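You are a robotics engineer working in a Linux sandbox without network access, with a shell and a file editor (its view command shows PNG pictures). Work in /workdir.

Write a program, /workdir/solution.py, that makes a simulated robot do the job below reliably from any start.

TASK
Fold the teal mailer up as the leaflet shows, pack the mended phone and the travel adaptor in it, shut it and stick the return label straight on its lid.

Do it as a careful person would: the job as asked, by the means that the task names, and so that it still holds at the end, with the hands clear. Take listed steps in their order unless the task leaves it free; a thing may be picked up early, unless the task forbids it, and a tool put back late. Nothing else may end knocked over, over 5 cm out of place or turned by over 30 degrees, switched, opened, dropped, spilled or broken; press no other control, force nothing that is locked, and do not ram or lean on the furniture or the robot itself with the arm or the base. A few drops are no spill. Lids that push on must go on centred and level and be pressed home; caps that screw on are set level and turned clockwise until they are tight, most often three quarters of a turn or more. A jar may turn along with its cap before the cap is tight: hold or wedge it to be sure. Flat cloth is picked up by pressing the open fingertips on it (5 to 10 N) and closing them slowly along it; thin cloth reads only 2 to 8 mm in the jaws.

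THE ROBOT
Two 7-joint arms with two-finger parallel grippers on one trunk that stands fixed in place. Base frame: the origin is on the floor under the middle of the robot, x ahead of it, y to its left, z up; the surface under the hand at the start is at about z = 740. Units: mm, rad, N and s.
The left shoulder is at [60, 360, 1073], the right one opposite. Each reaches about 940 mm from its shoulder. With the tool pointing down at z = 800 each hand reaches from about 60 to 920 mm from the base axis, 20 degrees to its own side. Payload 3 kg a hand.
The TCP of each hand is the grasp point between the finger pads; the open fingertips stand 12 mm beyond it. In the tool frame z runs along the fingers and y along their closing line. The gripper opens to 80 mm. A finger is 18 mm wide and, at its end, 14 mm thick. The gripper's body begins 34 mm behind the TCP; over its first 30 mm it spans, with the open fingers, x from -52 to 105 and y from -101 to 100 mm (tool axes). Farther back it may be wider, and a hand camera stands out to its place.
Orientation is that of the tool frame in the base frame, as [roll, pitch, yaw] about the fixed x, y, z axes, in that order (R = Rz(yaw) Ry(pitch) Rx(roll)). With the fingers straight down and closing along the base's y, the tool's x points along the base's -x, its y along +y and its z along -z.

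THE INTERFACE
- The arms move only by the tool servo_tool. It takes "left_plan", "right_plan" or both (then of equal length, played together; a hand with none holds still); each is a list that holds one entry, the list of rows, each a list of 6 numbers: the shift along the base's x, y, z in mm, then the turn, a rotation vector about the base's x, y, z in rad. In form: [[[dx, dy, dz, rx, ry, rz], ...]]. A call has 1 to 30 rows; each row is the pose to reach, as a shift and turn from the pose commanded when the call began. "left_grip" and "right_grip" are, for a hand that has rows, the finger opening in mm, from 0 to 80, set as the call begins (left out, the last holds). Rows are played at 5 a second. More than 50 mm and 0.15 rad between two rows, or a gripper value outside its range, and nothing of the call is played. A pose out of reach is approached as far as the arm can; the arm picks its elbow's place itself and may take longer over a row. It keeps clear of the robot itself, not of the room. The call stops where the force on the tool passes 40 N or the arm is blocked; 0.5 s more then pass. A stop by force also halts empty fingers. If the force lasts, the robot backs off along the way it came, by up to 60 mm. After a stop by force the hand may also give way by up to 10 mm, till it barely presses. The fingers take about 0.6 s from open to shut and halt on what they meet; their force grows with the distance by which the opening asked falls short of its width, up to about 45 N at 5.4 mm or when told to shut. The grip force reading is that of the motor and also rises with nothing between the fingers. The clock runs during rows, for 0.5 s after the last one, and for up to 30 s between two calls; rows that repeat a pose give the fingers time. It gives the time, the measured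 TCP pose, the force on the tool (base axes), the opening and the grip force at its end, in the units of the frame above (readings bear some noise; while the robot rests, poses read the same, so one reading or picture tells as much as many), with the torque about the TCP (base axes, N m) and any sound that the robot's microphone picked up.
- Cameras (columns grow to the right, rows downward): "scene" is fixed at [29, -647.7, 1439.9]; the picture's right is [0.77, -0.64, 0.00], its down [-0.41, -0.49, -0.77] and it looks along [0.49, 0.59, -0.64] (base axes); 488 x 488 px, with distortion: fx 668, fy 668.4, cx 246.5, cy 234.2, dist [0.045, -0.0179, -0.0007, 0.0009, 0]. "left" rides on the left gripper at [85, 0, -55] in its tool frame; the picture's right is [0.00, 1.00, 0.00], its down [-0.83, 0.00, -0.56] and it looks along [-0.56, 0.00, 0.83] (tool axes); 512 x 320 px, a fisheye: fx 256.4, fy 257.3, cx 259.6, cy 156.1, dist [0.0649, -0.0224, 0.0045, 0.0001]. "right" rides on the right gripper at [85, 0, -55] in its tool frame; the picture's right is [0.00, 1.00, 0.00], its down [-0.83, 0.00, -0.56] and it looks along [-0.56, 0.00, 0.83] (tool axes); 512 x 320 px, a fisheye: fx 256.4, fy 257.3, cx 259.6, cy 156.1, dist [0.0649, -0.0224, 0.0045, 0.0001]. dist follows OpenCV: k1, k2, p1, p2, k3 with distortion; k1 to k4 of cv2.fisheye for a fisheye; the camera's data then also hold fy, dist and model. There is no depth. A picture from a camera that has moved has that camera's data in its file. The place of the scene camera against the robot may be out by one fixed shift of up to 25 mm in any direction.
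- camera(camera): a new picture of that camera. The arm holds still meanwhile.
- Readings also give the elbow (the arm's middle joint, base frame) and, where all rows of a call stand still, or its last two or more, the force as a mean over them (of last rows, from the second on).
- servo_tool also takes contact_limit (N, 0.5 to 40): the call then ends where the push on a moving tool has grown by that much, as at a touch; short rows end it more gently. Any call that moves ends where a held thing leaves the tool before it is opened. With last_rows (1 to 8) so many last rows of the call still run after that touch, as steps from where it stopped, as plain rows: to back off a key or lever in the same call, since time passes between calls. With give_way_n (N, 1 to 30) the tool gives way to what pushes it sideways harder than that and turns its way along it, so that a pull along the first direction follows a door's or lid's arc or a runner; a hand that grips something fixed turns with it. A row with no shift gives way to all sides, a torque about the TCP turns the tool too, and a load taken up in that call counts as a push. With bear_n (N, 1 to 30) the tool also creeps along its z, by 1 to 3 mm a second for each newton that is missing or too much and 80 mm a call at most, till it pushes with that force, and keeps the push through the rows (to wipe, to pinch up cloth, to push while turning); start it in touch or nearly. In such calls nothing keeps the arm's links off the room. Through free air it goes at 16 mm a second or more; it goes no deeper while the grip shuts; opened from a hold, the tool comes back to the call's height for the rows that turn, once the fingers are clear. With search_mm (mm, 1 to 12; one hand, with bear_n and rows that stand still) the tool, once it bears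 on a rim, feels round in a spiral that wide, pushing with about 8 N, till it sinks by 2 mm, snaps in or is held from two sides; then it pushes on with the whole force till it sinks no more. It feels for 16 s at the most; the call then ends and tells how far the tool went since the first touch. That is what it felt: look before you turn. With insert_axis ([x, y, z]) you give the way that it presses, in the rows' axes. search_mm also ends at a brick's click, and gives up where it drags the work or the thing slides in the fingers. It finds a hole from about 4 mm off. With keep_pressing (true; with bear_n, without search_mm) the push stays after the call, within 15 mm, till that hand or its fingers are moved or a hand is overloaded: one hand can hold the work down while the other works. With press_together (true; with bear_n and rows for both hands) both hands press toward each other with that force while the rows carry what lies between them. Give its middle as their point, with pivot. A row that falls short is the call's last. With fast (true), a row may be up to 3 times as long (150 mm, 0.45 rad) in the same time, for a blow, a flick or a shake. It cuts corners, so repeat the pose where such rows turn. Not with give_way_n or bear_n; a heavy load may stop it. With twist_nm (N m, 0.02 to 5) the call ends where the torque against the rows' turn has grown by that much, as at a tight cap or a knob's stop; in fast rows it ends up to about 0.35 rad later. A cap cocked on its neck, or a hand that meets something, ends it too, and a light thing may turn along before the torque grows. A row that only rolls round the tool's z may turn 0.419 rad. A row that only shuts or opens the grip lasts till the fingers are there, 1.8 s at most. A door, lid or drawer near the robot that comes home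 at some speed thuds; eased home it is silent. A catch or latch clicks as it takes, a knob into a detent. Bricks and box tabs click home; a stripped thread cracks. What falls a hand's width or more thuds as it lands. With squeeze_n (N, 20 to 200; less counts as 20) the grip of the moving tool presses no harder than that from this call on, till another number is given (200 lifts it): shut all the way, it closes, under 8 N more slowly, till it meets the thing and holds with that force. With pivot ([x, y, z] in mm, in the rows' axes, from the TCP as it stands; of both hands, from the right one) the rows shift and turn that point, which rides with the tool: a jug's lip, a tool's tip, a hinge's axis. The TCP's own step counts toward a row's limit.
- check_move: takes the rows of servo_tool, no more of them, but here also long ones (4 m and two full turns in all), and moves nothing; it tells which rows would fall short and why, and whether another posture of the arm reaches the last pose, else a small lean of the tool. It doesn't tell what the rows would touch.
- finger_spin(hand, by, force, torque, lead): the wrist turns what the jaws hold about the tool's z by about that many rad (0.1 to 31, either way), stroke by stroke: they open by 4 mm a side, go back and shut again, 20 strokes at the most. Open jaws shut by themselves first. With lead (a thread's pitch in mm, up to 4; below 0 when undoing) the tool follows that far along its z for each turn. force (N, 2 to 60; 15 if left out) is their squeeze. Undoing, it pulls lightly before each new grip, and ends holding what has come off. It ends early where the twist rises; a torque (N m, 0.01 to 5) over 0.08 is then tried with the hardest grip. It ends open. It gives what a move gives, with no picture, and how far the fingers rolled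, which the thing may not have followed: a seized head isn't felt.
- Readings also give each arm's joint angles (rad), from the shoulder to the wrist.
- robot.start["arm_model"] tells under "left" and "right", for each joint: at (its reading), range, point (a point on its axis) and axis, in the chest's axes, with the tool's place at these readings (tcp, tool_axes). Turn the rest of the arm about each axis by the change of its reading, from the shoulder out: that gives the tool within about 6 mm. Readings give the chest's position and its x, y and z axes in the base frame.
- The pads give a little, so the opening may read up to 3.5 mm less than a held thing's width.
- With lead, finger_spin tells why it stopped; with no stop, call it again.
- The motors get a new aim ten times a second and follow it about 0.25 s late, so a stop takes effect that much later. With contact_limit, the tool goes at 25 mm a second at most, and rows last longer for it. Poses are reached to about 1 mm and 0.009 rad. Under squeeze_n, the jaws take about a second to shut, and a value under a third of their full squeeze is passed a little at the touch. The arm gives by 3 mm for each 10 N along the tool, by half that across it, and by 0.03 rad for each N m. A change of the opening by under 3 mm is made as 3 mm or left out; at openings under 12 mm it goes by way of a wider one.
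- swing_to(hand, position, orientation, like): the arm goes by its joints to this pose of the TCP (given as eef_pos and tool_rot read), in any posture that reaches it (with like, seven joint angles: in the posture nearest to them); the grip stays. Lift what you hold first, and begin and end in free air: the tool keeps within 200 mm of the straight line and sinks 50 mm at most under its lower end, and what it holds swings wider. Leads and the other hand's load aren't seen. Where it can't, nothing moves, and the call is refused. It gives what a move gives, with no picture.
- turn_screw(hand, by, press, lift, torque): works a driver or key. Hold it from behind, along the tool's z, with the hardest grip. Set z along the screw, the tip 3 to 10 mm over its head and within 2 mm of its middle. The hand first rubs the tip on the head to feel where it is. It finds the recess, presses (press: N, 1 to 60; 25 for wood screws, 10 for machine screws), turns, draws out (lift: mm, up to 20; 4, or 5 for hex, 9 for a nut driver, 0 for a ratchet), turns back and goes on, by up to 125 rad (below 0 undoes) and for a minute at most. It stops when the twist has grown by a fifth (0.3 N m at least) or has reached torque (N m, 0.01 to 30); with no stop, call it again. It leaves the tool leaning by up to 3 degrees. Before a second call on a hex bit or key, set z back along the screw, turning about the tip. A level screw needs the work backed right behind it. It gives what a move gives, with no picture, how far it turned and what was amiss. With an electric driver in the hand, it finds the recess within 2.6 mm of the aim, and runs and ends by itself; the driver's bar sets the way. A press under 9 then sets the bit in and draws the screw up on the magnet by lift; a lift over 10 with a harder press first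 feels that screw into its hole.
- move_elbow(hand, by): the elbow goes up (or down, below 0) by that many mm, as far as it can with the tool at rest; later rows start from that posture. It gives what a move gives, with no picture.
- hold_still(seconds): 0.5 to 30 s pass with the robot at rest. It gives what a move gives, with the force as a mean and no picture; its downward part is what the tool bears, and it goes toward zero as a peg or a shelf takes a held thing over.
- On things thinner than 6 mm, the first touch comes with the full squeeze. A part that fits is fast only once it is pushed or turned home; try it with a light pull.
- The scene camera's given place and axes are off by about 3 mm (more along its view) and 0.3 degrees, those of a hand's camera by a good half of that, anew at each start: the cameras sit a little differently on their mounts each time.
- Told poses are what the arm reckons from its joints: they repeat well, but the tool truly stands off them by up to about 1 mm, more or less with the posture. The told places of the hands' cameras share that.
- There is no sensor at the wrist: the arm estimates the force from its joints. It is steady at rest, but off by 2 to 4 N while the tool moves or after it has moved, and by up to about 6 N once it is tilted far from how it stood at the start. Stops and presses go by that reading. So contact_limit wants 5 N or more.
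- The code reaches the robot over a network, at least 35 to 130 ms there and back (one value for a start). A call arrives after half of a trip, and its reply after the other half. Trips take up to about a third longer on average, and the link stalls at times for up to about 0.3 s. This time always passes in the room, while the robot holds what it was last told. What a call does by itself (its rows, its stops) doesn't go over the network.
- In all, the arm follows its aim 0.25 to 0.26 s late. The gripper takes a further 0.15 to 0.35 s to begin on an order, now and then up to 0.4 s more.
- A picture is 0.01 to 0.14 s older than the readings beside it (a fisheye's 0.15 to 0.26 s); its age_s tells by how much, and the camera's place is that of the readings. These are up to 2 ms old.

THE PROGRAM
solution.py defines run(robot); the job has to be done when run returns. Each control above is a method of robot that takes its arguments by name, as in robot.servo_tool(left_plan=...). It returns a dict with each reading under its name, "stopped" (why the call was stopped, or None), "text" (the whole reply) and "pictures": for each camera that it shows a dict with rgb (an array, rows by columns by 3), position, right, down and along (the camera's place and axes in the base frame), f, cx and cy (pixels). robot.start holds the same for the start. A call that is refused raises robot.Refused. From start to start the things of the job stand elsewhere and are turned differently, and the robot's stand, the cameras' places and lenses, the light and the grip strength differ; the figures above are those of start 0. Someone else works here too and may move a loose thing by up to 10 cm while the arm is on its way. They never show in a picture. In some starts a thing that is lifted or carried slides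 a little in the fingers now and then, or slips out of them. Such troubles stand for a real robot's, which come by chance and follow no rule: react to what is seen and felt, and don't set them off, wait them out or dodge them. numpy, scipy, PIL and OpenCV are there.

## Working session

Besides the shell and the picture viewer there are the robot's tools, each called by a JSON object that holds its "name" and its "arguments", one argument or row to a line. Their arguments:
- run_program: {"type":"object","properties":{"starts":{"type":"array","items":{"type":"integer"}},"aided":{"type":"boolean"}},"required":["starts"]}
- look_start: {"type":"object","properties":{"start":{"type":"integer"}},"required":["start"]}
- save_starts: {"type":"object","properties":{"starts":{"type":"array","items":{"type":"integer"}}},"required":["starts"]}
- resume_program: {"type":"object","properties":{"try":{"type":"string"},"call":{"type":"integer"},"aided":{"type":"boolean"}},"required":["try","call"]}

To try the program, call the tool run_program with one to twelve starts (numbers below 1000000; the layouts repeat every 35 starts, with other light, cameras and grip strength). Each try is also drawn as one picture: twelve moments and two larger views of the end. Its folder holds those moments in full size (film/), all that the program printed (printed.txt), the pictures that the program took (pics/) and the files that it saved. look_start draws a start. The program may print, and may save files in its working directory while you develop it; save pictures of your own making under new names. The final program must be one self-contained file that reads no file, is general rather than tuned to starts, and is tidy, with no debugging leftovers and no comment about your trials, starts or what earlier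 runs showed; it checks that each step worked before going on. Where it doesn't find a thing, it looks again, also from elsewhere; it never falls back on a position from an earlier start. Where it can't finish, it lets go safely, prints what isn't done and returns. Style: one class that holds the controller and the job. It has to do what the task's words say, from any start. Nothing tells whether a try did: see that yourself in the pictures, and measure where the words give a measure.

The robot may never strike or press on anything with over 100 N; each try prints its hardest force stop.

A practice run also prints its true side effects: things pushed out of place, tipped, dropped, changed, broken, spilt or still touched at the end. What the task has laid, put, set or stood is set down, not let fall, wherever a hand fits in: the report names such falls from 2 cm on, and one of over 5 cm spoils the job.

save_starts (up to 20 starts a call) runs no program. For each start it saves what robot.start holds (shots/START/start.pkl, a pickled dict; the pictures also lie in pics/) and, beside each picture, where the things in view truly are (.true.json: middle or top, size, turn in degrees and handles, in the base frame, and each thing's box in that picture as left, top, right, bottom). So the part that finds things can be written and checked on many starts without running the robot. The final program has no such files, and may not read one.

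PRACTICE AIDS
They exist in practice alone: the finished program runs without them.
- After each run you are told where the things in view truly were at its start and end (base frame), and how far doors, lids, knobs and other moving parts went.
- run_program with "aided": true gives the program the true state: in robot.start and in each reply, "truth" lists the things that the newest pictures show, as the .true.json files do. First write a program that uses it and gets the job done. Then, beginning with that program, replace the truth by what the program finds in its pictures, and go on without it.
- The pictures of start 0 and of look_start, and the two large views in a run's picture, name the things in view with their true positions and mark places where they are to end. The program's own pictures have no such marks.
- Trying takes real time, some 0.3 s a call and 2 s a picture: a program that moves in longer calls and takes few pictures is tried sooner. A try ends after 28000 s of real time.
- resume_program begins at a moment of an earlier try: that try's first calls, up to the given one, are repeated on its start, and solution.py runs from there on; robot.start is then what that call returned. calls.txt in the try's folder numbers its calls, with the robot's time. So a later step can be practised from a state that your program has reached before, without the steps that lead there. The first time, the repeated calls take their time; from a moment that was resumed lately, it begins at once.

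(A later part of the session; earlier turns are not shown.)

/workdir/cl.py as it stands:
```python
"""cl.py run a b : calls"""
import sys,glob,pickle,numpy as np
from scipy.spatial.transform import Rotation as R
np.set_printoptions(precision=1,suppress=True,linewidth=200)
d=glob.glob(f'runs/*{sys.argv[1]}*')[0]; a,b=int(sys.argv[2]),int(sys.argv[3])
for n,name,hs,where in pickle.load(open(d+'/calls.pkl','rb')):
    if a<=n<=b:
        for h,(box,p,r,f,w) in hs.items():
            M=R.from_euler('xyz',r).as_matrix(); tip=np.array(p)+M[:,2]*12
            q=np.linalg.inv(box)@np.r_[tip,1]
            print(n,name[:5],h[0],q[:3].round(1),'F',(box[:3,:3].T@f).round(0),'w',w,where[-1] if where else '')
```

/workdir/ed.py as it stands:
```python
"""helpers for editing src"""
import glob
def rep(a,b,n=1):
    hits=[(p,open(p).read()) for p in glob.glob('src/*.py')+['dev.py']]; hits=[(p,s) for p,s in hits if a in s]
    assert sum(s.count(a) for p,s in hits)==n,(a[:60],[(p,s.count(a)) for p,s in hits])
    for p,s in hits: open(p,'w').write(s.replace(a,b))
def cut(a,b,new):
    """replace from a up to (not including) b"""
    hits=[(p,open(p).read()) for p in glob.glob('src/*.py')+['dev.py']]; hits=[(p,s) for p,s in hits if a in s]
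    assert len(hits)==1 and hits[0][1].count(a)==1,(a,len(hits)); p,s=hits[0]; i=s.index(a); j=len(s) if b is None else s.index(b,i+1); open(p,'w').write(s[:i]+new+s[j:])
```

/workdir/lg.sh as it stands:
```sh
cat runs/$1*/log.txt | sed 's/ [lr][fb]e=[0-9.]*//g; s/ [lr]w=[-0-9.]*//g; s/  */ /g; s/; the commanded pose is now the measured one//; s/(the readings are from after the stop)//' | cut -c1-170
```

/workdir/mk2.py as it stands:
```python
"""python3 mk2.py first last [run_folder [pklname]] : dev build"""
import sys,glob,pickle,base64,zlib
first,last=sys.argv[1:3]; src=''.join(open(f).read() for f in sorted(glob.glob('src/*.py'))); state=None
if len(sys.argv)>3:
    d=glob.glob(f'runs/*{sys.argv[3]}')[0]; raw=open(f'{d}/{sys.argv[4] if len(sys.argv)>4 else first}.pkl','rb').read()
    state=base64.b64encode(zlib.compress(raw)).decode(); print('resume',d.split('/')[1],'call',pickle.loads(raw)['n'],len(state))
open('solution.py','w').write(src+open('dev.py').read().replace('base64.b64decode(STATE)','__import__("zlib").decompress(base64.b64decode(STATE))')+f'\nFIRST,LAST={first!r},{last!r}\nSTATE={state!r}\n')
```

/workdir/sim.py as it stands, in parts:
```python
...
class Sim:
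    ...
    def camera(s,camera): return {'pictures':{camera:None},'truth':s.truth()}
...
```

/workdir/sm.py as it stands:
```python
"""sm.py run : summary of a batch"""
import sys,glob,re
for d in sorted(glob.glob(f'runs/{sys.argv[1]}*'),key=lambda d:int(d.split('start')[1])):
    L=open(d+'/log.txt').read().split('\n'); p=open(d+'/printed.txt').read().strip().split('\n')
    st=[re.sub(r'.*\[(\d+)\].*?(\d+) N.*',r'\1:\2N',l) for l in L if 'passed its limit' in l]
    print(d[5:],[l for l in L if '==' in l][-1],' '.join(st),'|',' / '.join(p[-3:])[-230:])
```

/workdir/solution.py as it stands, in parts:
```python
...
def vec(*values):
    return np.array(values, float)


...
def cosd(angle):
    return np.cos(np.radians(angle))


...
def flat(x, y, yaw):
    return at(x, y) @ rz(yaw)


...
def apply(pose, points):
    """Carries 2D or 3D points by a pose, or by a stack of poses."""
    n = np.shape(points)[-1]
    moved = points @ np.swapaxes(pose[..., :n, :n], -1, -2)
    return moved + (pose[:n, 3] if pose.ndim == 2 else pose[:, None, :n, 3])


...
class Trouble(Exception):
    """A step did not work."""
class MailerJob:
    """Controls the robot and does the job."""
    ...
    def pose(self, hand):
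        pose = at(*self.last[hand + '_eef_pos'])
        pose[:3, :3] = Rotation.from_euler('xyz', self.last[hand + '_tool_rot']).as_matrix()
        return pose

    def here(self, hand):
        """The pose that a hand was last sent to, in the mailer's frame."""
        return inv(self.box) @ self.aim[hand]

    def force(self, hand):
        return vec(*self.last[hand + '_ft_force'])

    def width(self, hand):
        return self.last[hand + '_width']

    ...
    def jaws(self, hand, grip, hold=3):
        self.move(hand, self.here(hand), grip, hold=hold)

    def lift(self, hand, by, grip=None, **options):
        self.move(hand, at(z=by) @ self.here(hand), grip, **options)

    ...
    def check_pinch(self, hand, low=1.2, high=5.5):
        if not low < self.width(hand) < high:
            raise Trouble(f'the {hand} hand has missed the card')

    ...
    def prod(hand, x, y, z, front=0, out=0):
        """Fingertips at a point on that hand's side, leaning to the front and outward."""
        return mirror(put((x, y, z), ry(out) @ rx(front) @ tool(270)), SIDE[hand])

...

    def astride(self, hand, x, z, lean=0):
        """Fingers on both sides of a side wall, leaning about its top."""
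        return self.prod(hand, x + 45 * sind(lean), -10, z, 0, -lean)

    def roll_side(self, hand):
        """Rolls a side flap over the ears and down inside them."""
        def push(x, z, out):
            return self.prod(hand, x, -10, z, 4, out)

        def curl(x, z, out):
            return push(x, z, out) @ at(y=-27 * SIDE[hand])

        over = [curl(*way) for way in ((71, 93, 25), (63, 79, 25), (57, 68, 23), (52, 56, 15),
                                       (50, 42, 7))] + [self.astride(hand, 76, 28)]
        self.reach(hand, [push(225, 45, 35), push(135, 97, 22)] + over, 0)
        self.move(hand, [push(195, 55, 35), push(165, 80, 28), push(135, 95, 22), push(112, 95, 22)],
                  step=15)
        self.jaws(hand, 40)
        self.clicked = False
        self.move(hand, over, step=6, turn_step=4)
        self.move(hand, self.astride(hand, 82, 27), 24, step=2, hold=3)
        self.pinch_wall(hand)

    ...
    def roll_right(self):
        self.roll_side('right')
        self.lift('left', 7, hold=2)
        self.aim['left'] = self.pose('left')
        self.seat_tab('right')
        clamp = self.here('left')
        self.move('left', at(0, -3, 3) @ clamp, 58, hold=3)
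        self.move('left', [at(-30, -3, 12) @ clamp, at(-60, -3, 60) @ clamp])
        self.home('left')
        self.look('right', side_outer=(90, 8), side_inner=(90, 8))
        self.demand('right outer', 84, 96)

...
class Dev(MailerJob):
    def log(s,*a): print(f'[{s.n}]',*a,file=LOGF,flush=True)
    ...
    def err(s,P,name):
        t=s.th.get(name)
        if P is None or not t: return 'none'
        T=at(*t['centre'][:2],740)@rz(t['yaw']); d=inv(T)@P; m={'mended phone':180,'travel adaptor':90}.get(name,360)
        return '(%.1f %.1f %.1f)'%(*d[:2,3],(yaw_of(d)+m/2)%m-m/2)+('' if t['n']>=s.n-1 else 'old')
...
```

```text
truly, at the start (base frame, mm): teal mailer middle [702.0, -112.0, 741.0], turned 49.0 degrees; mended phone middle [635.0, 222.0, 748.0], turned -47.0 degrees; teal mailer inside top [699.0, -109.0, 743.0], turned 49.0 degrees; travel adaptor middle [767.0, 232.0, 751.0], turned 158.0 degrees; return label middle [458.0, -390.0, 815.0], turned -90.0 degrees; label feeder middle [509.0, -390.0, 777.0], turned -90.0 degrees; teal mailer left inner wall middle [578.0, -255.0, 741.0], turned to -0.0 degrees (shut 90.0, open 0.0); teal mailer left wall top middle [600.0, -229.0, 741.0], turned to -0.0 degrees (shut 90.0, open 0.0); teal mailer left outer wall middle [623.0, -203.0, 741.0], turned to -0.0 degrees (shut 90.0, open 0.0); teal mailer right lid wing middle [643.0, 71.0, 741.0], turned to 0.0 degrees (shut 90.0, open 0.0); teal mailer left front ear middle [693.0, -247.0, 741.0], turned to -0.0 degrees (shut 90.0, open 0.0); teal mailer left back ear middle [570.0, -140.0, 741.0], turned to 0.0 degrees (shut 90.0, open 0.0); teal mailer tuck flap middle [519.0, 47.0, 741.0], turned to -0.0 degrees (shut 90.0, open 0.0); teal mailer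 right back ear middle [711.0, 23.0, 741.0], turned to 0.0 degrees (shut 90.0, open 0.0); teal mailer lid middle [578.0, -4.0, 741.0], turned to -0.0 degrees (shut 90.0, open 0.0); teal mailer left lid wing middle [512.0, -80.0, 741.0], turned to 0.0 degrees (shut 90.0, open 0.0)
truly, at the end (base frame, mm): teal mailer middle [702.0, -112.0, 741.0], turned 49.0 degrees; mended phone middle [732.0, 400.0, 748.0], turned 180.0 degrees; teal mailer inside top [699.0, -109.0, 743.0], turned 49.0 degrees; travel adaptor middle [826.0, 426.0, 751.0], turned 180.0 degrees; return label middle [458.0, -390.0, 815.0], turned -90.0 degrees; label feeder middle [509.0, -390.0, 777.0], turned -90.0 degrees; teal mailer left inner wall middle [578.0, -255.0, 741.0], turned to -0.0 degrees (shut 90.0, open 0.0); teal mailer left wall top middle [600.0, -229.0, 741.0], turned to -0.0 degrees (shut 90.0, open 0.0); teal mailer left outer wall middle [623.0, -203.0, 741.0], turned to -0.0 degrees (shut 90.0, open 0.0); teal mailer left front ear middle [693.0, -247.0, 741.0], turned to -0.0 degrees (shut 90.0, open 0.0); teal mailer right lid wing middle [643.0, 71.0, 741.0], turned to 0.0 degrees (shut 90.0, open 0.0); teal mailer left back ear middle [570.0, -140.0, 741.0], turned to 0.0 degrees (shut 90.0, open 0.0); teal mailer tuck flap middle [519.0, 47.0, 741.0], turned to -0.0 degrees (shut 90.0, open 0.0); teal mailer right back ear middle [711.0, 23.0, 741.0], turned to 0.0 degrees (shut 90.0, open 0.0); teal mailer lid middle [578.0, -4.0, 741.0], turned to -0.0 degrees (shut 90.0, open 0.0); teal mailer front wall middle [764.0, -166.0, 741.0], turned to 0.0 degrees (shut 90.0, open 0.0)
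truly, parts that move: teal mailer left inner wall turns from 90 (shut) to 0 (open) degrees: -0 at the start, -0 to -0 on the way, -0 at the end; teal mailer left wall top turns from 90 (shut) to 0 (open) degrees: -0 at the start, -0 to -0 on the way, -0 at the end; teal mailer left outer wall turns from 90 (shut) to 0 (open) degrees: -0 at the start, -0 to -0 on the way, -0 at the end; teal mailer right lid wing turns from 90 (shut) to 0 (open) degrees: 0 at the start, 0 to 0 on the way, 0 at the end; teal mailer left front ear turns from 90 (shut) to 0 (open) degrees: -0 at the start, -0 to -0 on the way, -0 at the end; teal mailer left back ear turns from 90 (shut) to 0 (open) degrees: 0 at the start, 0 to 0 on the way, 0 at the end; teal mailer tuck flap turns from 90 (shut) to 0 (open) degrees: -0 at the start, -0 to -0 on the way, -0 at the end; teal mailer right back ear turns from 90 (shut) to 0 (open) degrees: 0 at the start, 0 to 0 on the way, 0 at the end
TROUBLE bring_blank 56 there is no room to bring the blank round ['bring_blank:969', 'next_stroke:939']

start 23: the program ran to its end; ended at 559 s after 307 calls; force stops 6, the hardest at 56 N; side effects: ret box front is still touched; ret box right side is still touched; ret box right inner is still touched; ret box right roll is still touched; picture: runs/119_start23/film.png
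truly, at the start (base frame, mm): teal mailer middle [603.0, 12.0, 741.0], turned -50.0 degrees; mended phone middle [787.0, 362.0, 748.0], turned -97.0 degrees; teal mailer inside top [606.0, 15.0, 743.0], turned -50.0 degrees; travel adaptor middle [543.0, 318.0, 751.0], turned -178.0 degrees; return label middle [753.0, -197.0, 815.0], turned -117.0 degrees; teal mailer right front ear middle [609.0, -123.0, 741.0], turned to -0.0 degrees (shut 90.0, open 0.0); teal mailer right wall top middle [702.0, -107.0, 741.0], turned to -0.0 degrees (shut 90.0, open 0.0); teal mailer right outer wall middle [680.0, -80.0, 741.0], turned to -0.0 degrees (shut 90.0, open 0.0); teal mailer right inner wall middle [724.0, -133.0, 741.0], turned to -0.0 degrees (shut 90.0, open 0.0); teal mailer front wall middle [539.0, -41.0, 741.0], turned to 0.0 degrees (shut 90.0, open 0.0); label feeder middle [799.0, -220.0, 777.0], turned -117.0 degrees; teal mailer right back ear middle [734.0, -18.0, 741.0], turned to 0.0 degrees (shut 90.0, open 0.0); teal mailer left inner wall middle [481.0, 156.0, 741.0], turned to -0.0 degrees (shut 90.0, open 0.0); teal mailer left wall top middle [503.0, 131.0, 741.0], turned to -0.0 degrees (shut 90.0, open 0.0); teal mailer back wall middle [666.0, 65.0, 741.0], turned to -0.0 degrees (shut 90.0, open 0.0); teal mailer left back ear middle [596.0, 147.0, 741.0], turned to 0.0 degrees (shut 90.0, open 0.0)
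truly, at the end (base frame, mm): teal mailer middle [543.0, 139.0, 741.0], turned -92.0 degrees; mended phone middle [767.0, 521.0, 748.0], turned -91.0 degrees; teal mailer inside top [547.0, 139.0, 743.0], turned -92.0 degrees; travel adaptor middle [773.0, 418.0, 751.0], turned 180.0 degrees; return label middle [753.0, -197.0, 815.0], turned -117.0 degrees; teal mailer right front ear middle [506.0, 55.0, 775.0], turned to 89.8 degrees (shut 90.0, open 0.0); teal mailer right outer wall middle [541.0, 51.0, 773.0], turned to 90.2 degrees (shut 90.0, open 0.0); teal mailer right inner wall middle [541.0, 57.0, 777.0], turned to 117.0 degrees (shut 90.0, open 0.0); teal mailer left front ear middle [509.0, 234.0, 775.0], turned to 67.3 degrees (shut 90.0, open 0.0); teal mailer right wall top middle [541.0, 54.0, 806.0], turned to 62.8 degrees (shut 90.0, open 0.0); teal mailer right back ear middle [575.0, 53.0, 775.0], turned to 89.8 degrees (shut 90.0, open 0.0); teal mailer left outer wall middle [547.0, 259.0, 742.0], turned to 0.1 degrees (shut 90.0, open 0.0); teal mailer left back ear middle [580.0, 227.0, 775.0], turned to 79.4 degrees (shut 90.0, open 0.0); teal mailer front wall middle [486.0, 140.0, 772.0], turned to 79.4 degrees (shut 90.0, open 0.0); teal mailer left wall top middle [548.0, 294.0, 742.0], turned to -0.0 degrees (shut 90.0, open 0.0); teal mailer back wall middle [600.0, 137.0, 773.0], turned to 80.2 degrees (shut 90.0, open 0.0)
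truly, parts that move: teal mailer right front ear turns from 90 (shut) to 0 (open) degrees: -0 at the start, -0.4 to 138.8 on the way, 89.8 at the end; teal mailer right wall top turns from 90 (shut) to 0 (open) degrees: -0 at the start, -0.1 to 77.7 on the way, 62.8 at the end; teal mailer right outer wall turns from 90 (shut) to 0 (open) degrees: -0 at the start, -2.8 to 90.6 on the way, 90.2 at the end; teal mailer right inner wall turns from 90 (shut) to 0 (open) degrees: -0 at the start, -0.1 to 117 on the way, 117 at the end; teal mailer front wall turns from 90 (shut) to 0 (open) degrees: 0 at the start, 0 to 123.5 on the way, 79.4 at the end; teal mailer right back ear turns from 90 (shut) to 0 (open) degrees: 0 at the start, 0 to 142.8 on the way, 89.8 at the end; teal mailer left inner wall turns from 90 (shut) to 0 (open) degrees: -0 at the start, -0 to -0 on the way, -0 at the end; teal mailer left wall top turns from 90 (shut) to 0 (open) degrees: -0 at the start, -0.1 to 0.1 on the way, -0 at the end
TROUBLE roll_right 304 the right tab does not click home ['roll_right:1252', 'seat_tab:1246']

start 33: the program ran to its end; ended at 555 s after 276 calls; force stops 6, the hardest at 55 N; side effects: ret box front is still touched; ret box right side is still touched; ret box right inner is still touched; ret box right roll is still touched; picture: runs/119_start33/film.png
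truly, at the start (base frame, mm): teal mailer middle [545.0, 33.0, 741.0], turned -99.0 degrees; mended phone middle [655.0, 378.0, 748.0], turned 86.0 degrees; teal mailer inside top [549.0, 32.0, 743.0], turned -99.0 degrees; travel adaptor middle [496.0, 517.0, 751.0], turned 148.0 degrees; return label middle [546.0, -275.0, 815.0], turned -81.0 degrees; label feeder middle [596.0, -267.0, 777.0], turned -81.0 degrees; teal mailer right lid wing middle [692.0, -92.0, 741.0], turned to 0.0 degrees (shut 90.0, open 0.0); teal mailer right back ear middle [609.0, -86.0, 741.0], turned to 0.0 degrees (shut 90.0, open 0.0); teal mailer right wall top middle [521.0, -120.0, 741.0], turned to -0.0 degrees (shut 90.0, open 0.0); teal mailer right outer wall middle [526.0, -86.0, 741.0], turned to -0.0 degrees (shut 90.0, open 0.0); teal mailer right inner wall middle [516.0, -154.0, 741.0], turned to -0.0 degrees (shut 90.0, open 0.0); teal mailer lid middle [707.0, 7.0, 741.0], turned to -0.0 degrees (shut 90.0, open 0.0); teal mailer left inner wall middle [574.0, 219.0, 741.0], turned to -0.0 degrees (shut 90.0, open 0.0); teal mailer back wall middle [627.0, 20.0, 741.0], turned to -0.0 degrees (shut 90.0, open 0.0); teal mailer left wall top middle [569.0, 186.0, 741.0], turned to -0.0 degrees (shut 90.0, open 0.0); teal mailer tuck flap middle [784.0, -5.0, 741.0], turned to -0.0 degrees (shut 90.0, open 0.0)
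truly, at the end (base frame, mm): teal mailer middle [539.0, 187.0, 742.0], turned -93.0 degrees; mended phone middle [766.0, 518.0, 748.0], turned 90.0 degrees; teal mailer inside top [543.0, 187.0, 744.0], turned -93.0 degrees; travel adaptor middle [496.0, 517.0, 751.0], turned 148.0 degrees; teal mailer right outer wall middle [535.0, 99.0, 774.0], turned to 90.2 degrees (shut 90.0, open 0.0); teal mailer right inner wall middle [535.0, 105.0, 777.0], turned to 116.7 degrees (shut 90.0, open 0.0); teal mailer right front ear middle [500.0, 104.0, 776.0], turned to 89.7 degrees (shut 90.0, open 0.0); teal mailer left front ear middle [508.0, 282.0, 776.0], turned to 67.8 degrees (shut 90.0, open 0.0); teal mailer right wall top middle [535.0, 102.0, 807.0], turned to 63.0 degrees (shut 90.0, open 0.0); teal mailer right back ear middle [569.0, 100.0, 775.0], turned to 89.7 degrees (shut 90.0, open 0.0); teal mailer left outer wall middle [545.0, 307.0, 742.0], turned to 0.1 degrees (shut 90.0, open 0.0); teal mailer left back ear middle [578.0, 275.0, 775.0], turned to 77.3 degrees (shut 90.0, open 0.0); teal mailer front wall middle [482.0, 190.0, 773.0], turned to 79.5 degrees (shut 90.0, open 0.0); teal mailer left wall top middle [547.0, 342.0, 742.0], turned to 0.3 degrees (shut 90.0, open 0.0); teal mailer back wall middle [596.0, 184.0, 773.0], turned to 80.4 degrees (shut 90.0, open 0.0); teal mailer right lid wing middle [607.0, 83.0, 852.0], turned to -4.2 degrees (shut 90.0, open 0.0)
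truly, parts that move: teal mailer right lid wing turns from 90 (shut) to 0 (open) degrees: 0 at the start, -16.4 to 0.3 on the way, -4.2 at the end; teal mailer right back ear turns from 90 (shut) to 0 (open) degrees: 0 at the start, -1.2 to 143.8 on the way, 89.7 at the end; teal mailer right wall top turns from 90 (shut) to 0 (open) degrees: -0 at the start, -0.1 to 77.8 on the way, 63 at the end; teal mailer right outer wall turns from 90 (shut) to 0 (open) degrees: -0 at the start, -1.5 to 90.6 on the way, 90.2 at the end; teal mailer right inner wall turns from 90 (shut) to 0 (open) degrees: -0 at the start, -0.1 to 117.3 on the way, 116.7 at the end; teal mailer lid turns from 90 (shut) to 0 (open) degrees: -0 at the start, -1.3 to 4.6 on the way, -1.3 at the end; teal mailer left inner wall turns from 90 (shut) to 0 (open) degrees: -0 at the start, -0 to 0.3 on the way, 0.3 at the end; teal mailer back wall turns from 90 (shut) to 0 (open) degrees: -0 at the start, -0.5 to 137.7 on the way, 80.4 at the end
TROUBLE roll_right 273 the right tab does not click home ['roll_right:1252', 'seat_tab:1246']

start 0: the program ran to its end; ended at 82 s after 61 calls; force stops 0; side effects: none; picture: runs/119_start0/film.png
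truly, at the start (base frame, mm): teal mailer middle [532.0, -63.0, 741.0], turned -57.0 degrees; mended phone middle [590.0, 217.0, 748.0], turned 65.0 degrees; teal mailer inside top [535.0, -61.0, 743.0], turned -57.0 degrees; travel adaptor middle [414.0, 291.0, 751.0], turned 74.0 degrees; return label middle [414.0, -383.0, 815.0], turned -66.0 degrees; teal mailer right inner wall middle [636.0, -221.0, 741.0], turned to -0.0 degrees (shut 90.0, open 0.0); teal mailer right wall top middle [617.0, -193.0, 741.0], turned to -0.0 degrees (shut 90.0, open 0.0); teal mailer left inner wall middle [428.0, 94.0, 741.0], turned to -0.0 degrees (shut 90.0, open 0.0); teal mailer right outer wall middle [598.0, -164.0, 741.0], turned to -0.0 degrees (shut 90.0, open 0.0); teal mailer left lid wing middle [614.0, 110.0, 741.0], turned to 0.0 degrees (shut 90.0, open 0.0); label feeder middle [460.0, -362.0, 777.0], turned -66.0 degrees; teal mailer right front ear middle [523.0, -198.0, 741.0], turned to -0.0 degrees (shut 90.0, open 0.0); teal mailer left back ear middle [541.0, 71.0, 741.0], turned to 0.0 degrees (shut 90.0, open 0.0); teal mailer left wall top middle [447.0, 66.0, 741.0], turned to -0.0 degrees (shut 90.0, open 0.0); teal mailer right back ear middle [659.0, -109.0, 741.0], turned to 0.0 degrees (shut 90.0, open 0.0); teal mailer left outer wall middle [466.0, 37.0, 741.0], turned to -0.0 degrees (shut 90.0, open 0.0)
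truly, at the end (base frame, mm): teal mailer middle [532.0, -63.0, 741.0], turned -57.0 degrees; teal mailer inside top [535.0, -61.0, 743.0], turned -57.0 degrees; return label middle [414.0, -383.0, 815.0], turned -66.0 degrees; teal mailer right back ear middle [659.0, -109.0, 741.0], turned to 0.0 degrees (shut 90.0, open 0.0); teal mailer left front ear middle [405.0, -18.0, 741.0], turned to -0.0 degrees (shut 90.0, open 0.0); teal mailer right wall top middle [617.0, -193.0, 741.0], turned to -0.0 degrees (shut 90.0, open 0.0); teal mailer right outer wall middle [598.0, -164.0, 741.0], turned to -0.0 degrees (shut 90.0, open 0.0); teal mailer right inner wall middle [636.0, -221.0, 741.0], turned to -0.0 degrees (shut 90.0, open 0.0); teal mailer left wall top middle [447.0, 66.0, 741.0], turned to -0.0 degrees (shut 90.0, open 0.0); teal mailer left outer wall middle [466.0, 37.0, 741.0], turned to -0.0 degrees (shut 90.0, open 0.0); teal mailer left inner wall middle [428.0, 94.0, 741.0], turned to -0.0 degrees (shut 90.0, open 0.0); teal mailer right lid wing middle [724.0, -57.0, 741.0], turned to 0.0 degrees (shut 90.0, open 0.0); teal mailer back wall middle [601.0, -18.0, 741.0], turned to -0.0 degrees (shut 90.0, open 0.0); teal mailer right front ear middle [523.0, -198.0, 741.0], turned to -0.0 degrees (shut 90.0, open 0.0); teal mailer front wall middle [463.0, -109.0, 741.0], turned to 0.0 degrees (shut 90.0, open 0.0); teal mailer left back ear middle [541.0, 71.0, 741.0], turned to 0.0 degrees (shut 90.0, open 0.0)
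truly, parts that move: teal mailer right inner wall turns from 90 (shut) to 0 (open) degrees: -0 at the start, -0 to -0 on the way, -0 at the end; teal mailer right wall top turns from 90 (shut) to 0 (open) degrees: -0 at the start, -0 to -0 on the way, -0 at the end; teal mailer left inner wall turns from 90 (shut) to 0 (open) degrees: -0 at the start, -0 to -0 on the way, -0 at the end; teal mailer right outer wall turns from 90 (shut) to 0 (open) degrees: -0 at the start, -0 to -0 on the way, -0 at the end; teal mailer left lid wing turns from 90 (shut) to 0 (open) degrees: 0 at the start, 0 to 0 on the way, 0 at the end; teal mailer right front ear turns from 90 (shut) to 0 (open) degrees: -0 at the start, -0 to -0 on the way, -0 at the end; teal mailer left back ear turns from 90 (shut) to 0 (open) degrees: 0 at the start, 0 to 0 on the way, 0 at the end; teal mailer left wall top turns from 90 (shut) to 0 (open) degrees: -0 at the start, -0 to -0 on the way, -0 at the end
TROUBLE bring_blank 58 a pose is out of reach ['bring_blank:969', 'slide:948', 'go:268']
```

```bash
cd /workdir && python3 sm.py 119
```

```text
119_start0 [50] == bring_blank 70 121  | TROUBLE bring_blank 58 a pose is out of reach ['bring_blank:969', 'slide:948', 'go:268']
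119_start4 [227] == roll_right 429 995 244:49N 254:58N 267:48N 277:48N 289:56N 299:56N | TROUBLE roll_right 303 the right tab does not click home ['roll_right:1252', 'seat_tab:1246']
119_start7 [474] == stick_label 886 2142 257:52N 267:60N | DONE
119_start8 [314] == roll_left 583 1330 244:49N 254:50N 266:55N 276:48N | TROUBLE roll_left 322 the left hand has missed the card ['roll_left:1266', 'roll_side:1205', 'pinch_wall:1215']
119_start9 [54] == bring_blank 74 119  | TROUBLE bring_blank 59 there is no room to bring the blank round ['bring_blank:969', 'next_stroke:939']
119_start14 [50] == bring_blank 70 113  | TROUBLE bring_blank 56 there is no room to bring the blank round ['bring_blank:969', 'next_stroke:939']
119_start17 [122] == fold_back 170 273  | TROUBLE fold_back 138 a pose is out of reach ['fold_back:1097', 'move:272', 'go:268']
119_start18 [228] == roll_right 419 936 233:53N | BLE roll_right 233 stopped in row 13 (right hand): the force on the tool passed its limit at 53 N (the readings are from after the stop); the commanded pose is now the measured one ['roll_right:1249', 'roll_side:1203', 'move:272']
119_start19 [98] == fold_front 133 198  | TROUBLE fold_front 125 the mailer does not look as it should ['fold_front:1072', 'look:987']
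119_start23 [227] == roll_right 403 946 245:55N 256:54N 268:56N 278:54N 290:48N 300:56N | TROUBLE roll_right 304 the right tab does not click home ['roll_right:1252', 'seat_tab:1246']
119_start27 [220] == roll_right 413 921 237:48N 247:59N 259:50N 269:55N 282:51N 292:53N | TROUBLE roll_right 296 the right tab does not click home ['roll_right:1252', 'seat_tab:1246']
119_start33 [198] == roll_right 394 923 215:51N 225:55N 237:54N 247:54N 259:54N 269:53N | TROUBLE roll_right 273 the right tab does not click home ['roll_right:1252', 'seat_tab:1246']
```

```bash
cd /workdir && python3 cl.py 119_start33 186 227 | cut -c1-90; sh lg.sh 119_start33 | tail -14 | cut -c1-120
```

```text
186 swing l [-124.3   -1.4  207.4] F [-2.  0.  2.] w 79.6 reach:363
187 servo l [-124.6   -2.    90.9] F [-0.  1.  0.] w 61.6 reach:372
188 servo l [-75.5  -2.3  89.4] F [-3. -1.  1.] w 61.6 clamp_left:1176
189 servo l [-73.5 -29.4  52.4] F [ 1.  2. 14.] w 61.8 clamp_left:1177
190 servo l [-73.2 -26.6  52.1] F [-1. -1. 18.] w 47.7 clamp_left:1179
191 servo r [ 34.7 -52.1  35.2] F [ 1.  1. -0.] w 13.9 release:1026
192 servo r [ 35.1 -51.9  34.3] F [-0.  2.  0.] w 2.9 release:1026
193 servo r [ 35.2 -52.3  34.4] F [-1.  0.  0.] w 29.8 release:1026
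194 servo r [ 35.7 -91.9 105.2] F [-1.  0. -1.] w 29.8 let_go:1030
195 servo r [ 34.6 -92.  198.5] F [-0. -0. -0.] w 29.8 rise:285
196 swing r [117.   15.  228.1] F [-1. -1. -0.] w 29.8 reach:363
197 servo r [116.9  14.7 228.9] F [-1. -0. -1.] w 80.0 reach:372
199 swing r [225.3 -10.2 200.7] F [ 0. -0.  0.] w 80.0 reach:363
200 servo r [224.7 -10.1  44.5] F [ 1. -1.  2.] w 0.0 reach:372
201 servo r [111.8  -9.9  94.7] F [1. 0. 0.] w 0.0 roll_side:1199
202 servo r [112.1 -10.1  94.8] F [2. 0. 0.] w 39.9 roll_side:1201
203 servo r [ 75.1 -10.5  27.5] F [-1.  0.  2.] w 40.1 roll_side:1203
204 servo r [ 81.4 -10.   27. ] F [-2. -0.  0.] w 24.3 roll_side:1204
205 servo r [ 84.  -10.4  22.6] F [-2.  1.  2.] w 24.3 pinch_wall:1210
206 servo r [ 84.5 -10.3  22.6] F [ 1. -2.  0.] w 9.1 pinch_wall:1211
207 servo l [-74.9 -30.2  53. ] F [-0.  1.  7.] w 46.4 roll_right:1250
208 servo r [ 84.  -10.   22.7] F [-2. -1.  0.] w 14.2 press:1224
209 servo r [82.6 -9.3 21.9] F [ 2. -3. 17.] w 14.1 press:1224
210 servo r [ 83.7 -10.5  21.9] F [-2.  0.  1.] w 14.2 press:1224
211 servo r [ 83.7 -10.5  21.9] F [-2.  0.  1.] w 14.2 pinch_wall:1210
212 servo r [ 84.5 -10.2  22.4] F [ 3.  1. -0.] w 9.1 pinch_wall:1211
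213 servo r [84.1 -9.7 22.1] F [10. -5. 26.] w 9.1 press:1224
214 servo r [82.5 -9.1 22. ] F [ 8. -6. 24.] w 18.2 press:1224
215 servo r [80.2 -9.7 21.8] F [ 0. -2.  4.] w 18.2 press:1224
216 servo r [81.3 -8.9 21.3] F [ 1. -5. 24.] w 18.4 press:1224
217 servo r [86.1 -8.6 24.2] F [-1. -0. -1.] w 21.7 press:1224
218 servo r [85.8 -8.7 22.8] F [-2. -0. -0.] w 21.7 pinch_wall:1210
219 servo r [85.8 -8.9 22.8] F [ 0. -0.  0.] w 9.1 pinch_wall:1211
220 servo r [85.7 -9.  22.8] F [-1. -0. -0.] w 14.2 press:1224
221 servo r [84.9 -8.5 21.9] F [ 2. -4. 17.] w 14.2 press:1224
222 servo r [90.7 -8.6 22.4] F [-1. -0. -1.] w 13.9 press:1224
223 servo r [89.7 -8.1 21.8] F [ 5. -5. 23.] w 14.6 press:1224
224 servo r [85.1 -7.8 21.7] F [11. -5. 27.] w 19.9 press:1224
225 servo r [84.3 -7.4 22.1] F [ 2. -0.  2.] w 18.2 press:1224
226 servo r [84.1 -7.3 21.1] F [ 7.  0. 25.] w 17.9 press:1224
227 servo r [84.5 -9.7 24.2] F [-1.  1. -0.] w 21.9 press:1224
[133] == right_ears 255 569
[138] measure True 0.95 (-0.0 0.0 0.0) -> (0.1 1.4 -0.4)
[161] == raise_right 322 750
[173] measure True 0.91 (0.1 1.4 -0.4) -> (0.6 0.7 0.1)
[173] == clamp_left 350 820
[185] measure True 0.95 (1.6 -0.3 0.1) -> (1.2 -0.4 0.3)
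[198] measure True 0.86 (-0.8 -0.4 1.3) -> (0.7 -0.1 -0.2) back=91/92
[198] == roll_right 394 923
[215] # ['stopped in row 3 (right hand): the force on the tool passed its limit at 51 N ']
[225] # ['stopped in row 2 (right hand): the force on the tool passed its limit at 55 N ']
[237] # ['stopped in row 2 (right hand): the force on the tool passed its limit at 54 N ']
[247] # ['stopped in row 3 (right hand): the force on the tool passed its limit at 54 N ']
[259] # ['stopped in row 2 (right hand): the force on the tool passed its limit at 54 N ']
[269] # ['stopped in row 2 (right hand): the force on the tool passed its limit at 53 N ']
```

```bash
cd /workdir && cat > trace.py <<'E'

def traced(hand,cams):
    def move(s,h,path,grip=None,**k):
        try: MailerJob.move(s,h,path,grip,**k)
        finally:
            for c in cams: s.robot.camera(camera=c)
            g=lambda n: s.th.get('teal mailer '+n,{'now':0,'n':0}); O,T,I=[g(hand+' '+n)['now'] for n in('outer wall','wall top','inner wall')]
            old=lambda n: '%.1f'%g(n)['now']+'?'*(s.n-g(n)['n']>=len(cams))
            s.log(h[0],apply(inv(s.box),apply(s.pose(h),vec(0,0,12))),f"w{s.width(h):.0f}",(s.box[:3,:3].T@s.force(h)).round(),f"{O} {T} {I} tab={88.3+63*cosd(O)+6.8*cosd(O+T)+63*cosd(O+T+I):.1f} F{old('front wall')} B{old('back wall')}",s.err(s.box,'teal mailer'))
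    Dev.move=move
E
python3 mk2.py roll_right roll_right 119_start33 && cat trace.py >> solution.py && cat >> solution.py <<'E'
traced('right',['left','scene'])
_p=Dev.pinch_wall
def pw(s,h):
    s.cnt=getattr(s,'cnt',0)+1
    if s.cnt>3: raise Trouble('enough')
    _p(s,h)
Dev.pinch_wall=pw
E
```

```text
resume 119_start33 call 198 211076
```

{"name": "resume_program", "arguments": {
  "try": "119_start33",
  "call": 198,
  "aided": true
}}

```text
start 33: the program ran to its end; ended at 465 s after 88 calls; force stops 2, the hardest at 58 N; side effects: ret box front is still touched; ret box left front ear is still touched; ret box right inner is still touched; picture: runs/120_start33/film.png
truly, at the start (base frame, mm): teal mailer middle [545.0, 33.0, 741.0], turned -99.0 degrees; mended phone middle [655.0, 378.0, 748.0], turned 86.0 degrees; teal mailer inside top [549.0, 32.0, 743.0], turned -99.0 degrees; travel adaptor middle [496.0, 517.0, 751.0], turned 148.0 degrees; return label middle [546.0, -275.0, 815.0], turned -81.0 degrees; label feeder middle [596.0, -267.0, 777.0], turned -81.0 degrees; teal mailer right lid wing middle [692.0, -92.0, 741.0], turned to 0.0 degrees (shut 90.0, open 0.0); teal mailer right back ear middle [609.0, -86.0, 741.0], turned to 0.0 degrees (shut 90.0, open 0.0); teal mailer right wall top middle [521.0, -120.0, 741.0], turned to -0.0 degrees (shut 90.0, open 0.0); teal mailer right outer wall middle [526.0, -86.0, 741.0], turned to -0.0 degrees (shut 90.0, open 0.0); teal mailer right inner wall middle [516.0, -154.0, 741.0], turned to -0.0 degrees (shut 90.0, open 0.0); teal mailer lid middle [707.0, 7.0, 741.0], turned to -0.0 degrees (shut 90.0, open 0.0); teal mailer left inner wall middle [574.0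, 219.0, 741.0], turned to -0.0 degrees (shut 90.0, open 0.0); teal mailer back wall middle [627.0, 20.0, 741.0], turned to -0.0 degrees (shut 90.0, open 0.0); teal mailer left wall top middle [569.0, 186.0, 741.0], turned to -0.0 degrees (shut 90.0, open 0.0); teal mailer tuck flap middle [784.0, -5.0, 741.0], turned to -0.0 degrees (shut 90.0, open 0.0)
truly, at the end (base frame, mm): teal mailer middle [530.0, 183.0, 742.0], turned -91.0 degrees; mended phone middle [766.0, 518.0, 748.0], turned 90.0 degrees; teal mailer inside top [534.0, 183.0, 744.0], turned -91.0 degrees; travel adaptor middle [496.0, 517.0, 751.0], turned 148.0 degrees; teal mailer right inner wall middle [529.0, 108.0, 779.0], turned to 95.1 degrees (shut 90.0, open 0.0); teal mailer right outer wall middle [528.0, 94.0, 775.0], turned to 89.0 degrees (shut 90.0, open 0.0); teal mailer right front ear middle [499.0, 99.0, 774.0], turned to 89.4 degrees (shut 90.0, open 0.0); teal mailer left front ear middle [502.0, 275.0, 772.0], turned to 74.1 degrees (shut 90.0, open 0.0); teal mailer right wall top middle [528.0, 98.0, 807.0], turned to 71.1 degrees (shut 90.0, open 0.0); teal mailer right back ear middle [562.0, 97.0, 776.0], turned to 89.2 degrees (shut 90.0, open 0.0); teal mailer left back ear middle [567.0, 273.0, 775.0], turned to 75.8 degrees (shut 90.0, open 0.0); teal mailer left outer wall middle [533.0, 303.0, 742.0], turned to 0.6 degrees (shut 90.0, open 0.0); teal mailer left wall top middle [534.0, 338.0, 742.0], turned to -0.0 degrees (shut 90.0, open 0.0); teal mailer front wall middle [478.0, 184.0, 774.0], turned to 89.3 degrees (shut 90.0, open 0.0); teal mailer back wall middle [587.0, 182.0, 774.0], turned to 81.2 degrees (shut 90.0, open 0.0); teal mailer right lid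 wing middle [599.0, 82.0, 854.0], turned to -4.3 degrees (shut 90.0, open 0.0)
truly, parts that move: teal mailer right lid wing turns from 90 (shut) to 0 (open) degrees: 0 at the start, -16.4 to 0.3 on the way, -4.3 at the end; teal mailer right back ear turns from 90 (shut) to 0 (open) degrees: 0 at the start, -1.2 to 143.8 on the way, 89.2 at the end; teal mailer right wall top turns from 90 (shut) to 0 (open) degrees: -0 at the start, -0.1 to 78.3 on the way, 71.1 at the end; teal mailer right outer wall turns from 90 (shut) to 0 (open) degrees: -0 at the start, -1.5 to 90.5 on the way, 89 at the end; teal mailer right inner wall turns from 90 (shut) to 0 (open) degrees: -0 at the start, -0.1 to 112.5 on the way, 95.1 at the end; teal mailer lid turns from 90 (shut) to 0 (open) degrees: -0 at the start, -1.3 to 4.6 on the way, -1.3 at the end; teal mailer left inner wall turns from 90 (shut) to 0 (open) degrees: -0 at the start, -0 to -0 on the way, -0 at the end; teal mailer back wall turns from 90 (shut) to 0 (open) degrees: -0 at the start, -0.5 to 137.7 on the way, 81.2 at the end
TROUBLE roll_right 283 enough ['roll_right:1252', 'seat_tab:1245', 'pw:1633']
```

```bash
cd /workdir && sh lg.sh 120 | cut -c1-110 | tail -n +4
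```

```text
[208] r [111.3 -10.9 94.9] w40 [2. 0. 0.] 90.4 6.5 5.1 tab=73.9 F90.3 B91.7? (0.7 -0.1 -0.2)
[211] r [ 75.4 -10.2 27.5] w40 [-1. -0. 2.] 89.6 70.8 77.3 tab=48.7 F90.7 B91.3 (0.7 -0.1 -0.2)
[214] r [ 80.9 -10.6 27.3] w24 [-3. 1. -0.] 89.4 71.0 92.9 tab=64.5 F90.7 B91.3 (0.7 -0.1 -0.2)
[217] r [ 83.6 -10.1 22.8] w24 [-2. 0. 0.] 89.3 71.9 96.9 tab=69.6 F90.7 B91.3 (0.7 -0.1 -0.2)
[220] r [ 84.1 -10.2 23.1] w9 [ 1. -0. -0.] 90.1 67.7 112.3 tab=82.0 F90.9 B91.4 (0.7 -0.1 -0.2)
[223] l [-74.9 -31.1 53.3] w46 [-1. 1. 4.] 90.1 67.5 112.5 tab=82.0 F90.2 B91.3 (1.7 1.0 -0.2)
[226] r [ 83.4 -10.3 23.1] w14 [-2. -1. 0.] 89.8 66.2 109.6 tab=77.5 F90.2 B91.3 (1.7 1.0 -0.2)
[229] r [82.3 -9.8 21.7] w14 [ 3. -2. 16.] 90.2 70.3 105.1 tab=76.8 F90.0 B90.6 (1.7 1.0 -0.2)
[232] r [ 83.2 -10.5 21.9] w14 [-1. 2. -0.] 89.6 70.0 105.4 tab=76.9 F90.1 B90.5 (0.7 0.9 -0.2)
[235] r [ 83.3 -10.5 21.9] w14 [-1. 2. -0.] 89.6 70.0 105.4 tab=76.9 F90.1 B90.5 (0.7 0.9 -0.2)
[238] r [ 84.2 -10.2 23.1] w9 [-0. 1. -0.] 90.0 68.6 111.5 tab=82.1 F90.1 B90.4 (0.7 0.9 -0.2)
[241] r [ 83.5 -10.4 22.3] w9 [ 8. -5. 24.] 90.3 68.4 111.6 tab=82.0 F90.0 B90.4 (1.7 1.0 -0.2)
[244] r [82.4 -9.6 21.7] w18 [ 9. -6. 26.] 90.5 69.6 109.0 tab=80.4 F89.9 B90.3 (1.7 1.0 -0.2)
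[245] # ['stopped in row 3 (right hand): the force on the tool passed its limit at 51 N ']
[247] r [80. -8.7 22. ] w18 [ 0. -1. 4.] 89.4 71.4 98.5 tab=70.8 F89.8 B89.4 (1.7 0.9 -1.2)
[250] r [81.2 -8.7 21.3] w19 [-3. -0. 21.] 89.2 76.5 94.1 tab=71.4 F89.8 B89.4 (1.7 0.9 -1.2)
[253] r [ 86.3 -10. 24.5] w22 [-2. 0. -1.] 89.4 72.1 100.2 tab=73.4 F90.0 B89.4 (-1.3 0.9 -0.2)
[256] r [ 85.9 -10.1 22.5] w22 [-1. 0. 0.] 89.3 71.1 100.3 tab=72.5 F90.1 B89.4 (-1.3 0.9 -0.2)
[259] r [ 86.2 -10.3 22.6] w9 [ 2. -1. 1.] 90.0 69.1 111.0 tab=82.1 F89.7 B88.4 (-1.3 0.9 -0.2)
[262] r [ 86. -10.4 22.6] w14 [-1. -0. 0.] 89.7 67.6 108.3 tab=77.5 F89.8 B88.4 (-1.3 0.9 -0.2)
[265] r [84.7 -9.9 21.6] w14 [ 3. -4. 19.] 90.4 70.1 105.7 tab=77.3 F89.7 B88.3 (-1.3 0.9 -0.2)
[268] r [90.9 -9.6 22. ] w14 [-1. 0. -1.] 89.7 69.4 107.2 tab=78.2 F89.8 B81.7 (-6.3 0.8 -0.2)
[271] r [90.1 -9.4 21.9] w14 [ 8. -6. 26.] 90.5 69.6 109.1 tab=80.5 F89.1 B81.5 (-4.3 -0.1 -0.2)
[274] r [84.4 -8.9 21.9] w18 [10. -4. 28.] 90.4 69.7 108.9 tab=80.4 F89.0 B81.4 (-4.3 -0.1 -0.2)
[275] # ['stopped in row 2 (right hand): the force on the tool passed its limit at 58 N ']
[277] r [83.5 -7.4 22.2] w19 [ 3. -1. 4.] 89.5 69.4 99.4 tab=69.7 F89.3 B80.8 (-2.3 -0.1 -0.2)
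[280] r [83.3 -7.8 21.4] w19 [ 4. 1. 24.] 89.5 78.3 90.2 tab=69.1 F89.2 B81.1 (-2.3 -0.1 -0.2)
[283] r [ 84.9 -10.4 23.8] w22 [-2. -0. 0.] 89.0 71.3 95.0 tab=67.0 F89.3 B81.2 (-4.3 0.9 -0.2)
```

```bash
cd /workdir && python3 - <<'E'
from ed import *
cut("    def astride(self, hand, x, z, lean=0):","    def roll_side(self, hand):","")
rep("[self.astride(hand, 76, 28)]","[self.prod(hand, 76, -10, 28)]")
cut("        self.move(hand, self.astride(hand, 82, 27), 24, step=2, hold=3)","        clamp = self.here('left')",'''        self.move(hand, self.prod(hand, 82, -10, 27), 24, step=2, hold=3)
        self.pinch_wall(hand)

    def pinch_wall(self, hand):
        """Squeezes a side wall flat. Its tab scrapes over the base, so that can take several goes."""
        for _ in range(6):
            self.move(hand, self.prod(hand, 84.5, -10, 23), step=2, hold=1)
            self.jaws(hand, 0, 4)
            if self.width(hand) < 11.5:
                break
            self.jaws(hand, 26)
        self.check_pinch(hand, 6, 14)

    def seat_tab(self, hand):
        """Presses a wall's tab home with the palm; jaws that just fit keep it over its slot."""
        def press(z, grip=None, step=1.5):
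            with suppress(Trouble):
                self.move(hand, self.prod(hand, 84.5, -10, z), grip, step=step, hold=4)

        for opening, step in ((9.5, 8), (8.5, 10), (7.5, 11), (9, 12), (6, 12), (10, 12)):
            press(23, 14)
            press(13)
            press(21, step=3)
            press(21, opening)
            press(11)
            if not self.clicked:
                press(-6, step=step)
                press(12)
            press(23, 16, 3)
            if self.clicked:
                self.lift(hand, 69, 30)
                self.folds.update({f'{hand} {name}': 90 for name in
                                   ('outer', 'top', 'inner', 'front ear', 'back ear')}, back=90)
                return
            self.pinch_wall(hand)
        raise Trouble(f'the {hand} tab does not click home')

    def roll_right(self):
        self.roll_side('right')
        self.seat_tab('right')
        self.lift('left', 7 * (self.force('left')[2] > 10), hold=2)
        self.aim['left'] = self.pose('left')
''')
E
cat > t3x.py <<'E'
traced('right',['left','scene'])
_p=Dev.pinch_wall
def pw(s,h):
    s.cnt=getattr(s,'cnt',0)+1
    if s.cnt>3: raise Trouble('enough')
    _p(s,h)
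Dev.pinch_wall=pw
E
python3 mk2.py roll_right roll_right 119_start33 && cat trace.py t3x.py >> solution.py
```

```text
resume 119_start33 call 198 211076
```

{"name": "resume_program", "arguments": {
  "try": "119_start33",
  "call": 198,
  "aided": true
}}

```text
start 33: the program ran to its end; ended at 501 s after 128 calls; force stops 2, the hardest at 61 N; side effects: none; picture: runs/121_start33/film.png
truly, at the start (base frame, mm): teal mailer middle [545.0, 33.0, 741.0], turned -99.0 degrees; mended phone middle [655.0, 378.0, 748.0], turned 86.0 degrees; teal mailer inside top [549.0, 32.0, 743.0], turned -99.0 degrees; travel adaptor middle [496.0, 517.0, 751.0], turned 148.0 degrees; return label middle [546.0, -275.0, 815.0], turned -81.0 degrees; label feeder middle [596.0, -267.0, 777.0], turned -81.0 degrees; teal mailer right lid wing middle [692.0, -92.0, 741.0], turned to 0.0 degrees (shut 90.0, open 0.0); teal mailer right back ear middle [609.0, -86.0, 741.0], turned to 0.0 degrees (shut 90.0, open 0.0); teal mailer right wall top middle [521.0, -120.0, 741.0], turned to -0.0 degrees (shut 90.0, open 0.0); teal mailer right outer wall middle [526.0, -86.0, 741.0], turned to -0.0 degrees (shut 90.0, open 0.0); teal mailer right inner wall middle [516.0, -154.0, 741.0], turned to -0.0 degrees (shut 90.0, open 0.0); teal mailer lid middle [707.0, 7.0, 741.0], turned to -0.0 degrees (shut 90.0, open 0.0); teal mailer left inner wall middle [574.0, 219.0, 741.0], turned to -0.0 degrees (shut 90.0, open 0.0); teal mailer back wall middle [627.0, 20.0, 741.0], turned to -0.0 degrees (shut 90.0, open 0.0); teal mailer left wall top middle [569.0, 186.0, 741.0], turned to -0.0 degrees (shut 90.0, open 0.0); teal mailer tuck flap middle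 [784.0, -5.0, 741.0], turned to -0.0 degrees (shut 90.0, open 0.0)
truly, at the end (base frame, mm): teal mailer middle [533.0, 188.0, 741.0], turned -91.0 degrees; mended phone middle [766.0, 518.0, 748.0], turned 90.0 degrees; teal mailer inside top [537.0, 188.0, 743.0], turned -91.0 degrees; travel adaptor middle [496.0, 517.0, 751.0], turned 148.0 degrees; return label middle [546.0, -275.0, 815.0], turned -81.0 degrees; teal mailer tuck flap middle [589.0, 187.0, 932.0], turned to 0.1 degrees (shut 90.0, open 0.0); teal mailer right lid wing middle [586.0, 87.0, 854.0], turned to -4.3 degrees (shut 90.0, open 0.0); teal mailer left lid wing middle [590.0, 287.0, 854.0], turned to -3.3 degrees (shut 90.0, open 0.0); teal mailer lid middle [587.0, 187.0, 854.0], turned to -1.0 degrees (shut 90.0, open 0.0); teal mailer right wall top middle [531.0, 103.0, 805.0], turned to 90.0 degrees (shut 90.0, open 0.0); teal mailer right outer wall middle [531.0, 99.0, 773.0], turned to 89.6 degrees (shut 90.0, open 0.0); teal mailer right inner wall middle [531.0, 107.0, 774.0], turned to 89.3 degrees (shut 90.0, open 0.0); teal mailer right back ear middle [560.0, 102.0, 772.0], turned to 89.4 degrees (shut 90.0, open 0.0); teal mailer left inner wall middle [538.0, 377.0, 742.0], turned to -0.0 degrees (shut 90.0, open 0.0); teal mailer back wall middle [585.0, 187.0, 773.0], turned to 89.4 degrees (shut 90.0, open 0.0); teal mailer left back ear middle [565.0, 277.0, 772.0], turned to 78.3 degrees (shut 90.0, open 0.0)
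truly, parts that move: teal mailer right lid wing turns from 90 (shut) to 0 (open) degrees: 0 at the start, -4.4 to 0 on the way, -4.3 at the end; teal mailer right back ear turns from 90 (shut) to 0 (open) degrees: 0 at the start, 0 to 90 on the way, 89.4 at the end; teal mailer right wall top turns from 90 (shut) to 0 (open) degrees: -0 at the start, -0 to 90 on the way, 90 at the end; teal mailer right outer wall turns from 90 (shut) to 0 (open) degrees: -0 at the start, -0 to 90.4 on the way, 89.6 at the end; teal mailer right inner wall turns from 90 (shut) to 0 (open) degrees: -0 at the start, -0 to 112.1 on the way, 89.3 at the end; teal mailer lid turns from 90 (shut) to 0 (open) degrees: -0 at the start, -1.3 to -0 on the way, -1 at the end; teal mailer left inner wall turns from 90 (shut) to 0 (open) degrees: -0 at the start, -0 to -0 on the way, -0 at the end; teal mailer back wall turns from 90 (shut) to 0 (open) degrees: -0 at the start, -0 to 91.7 on the way, 89.4 at the end
DONE
```

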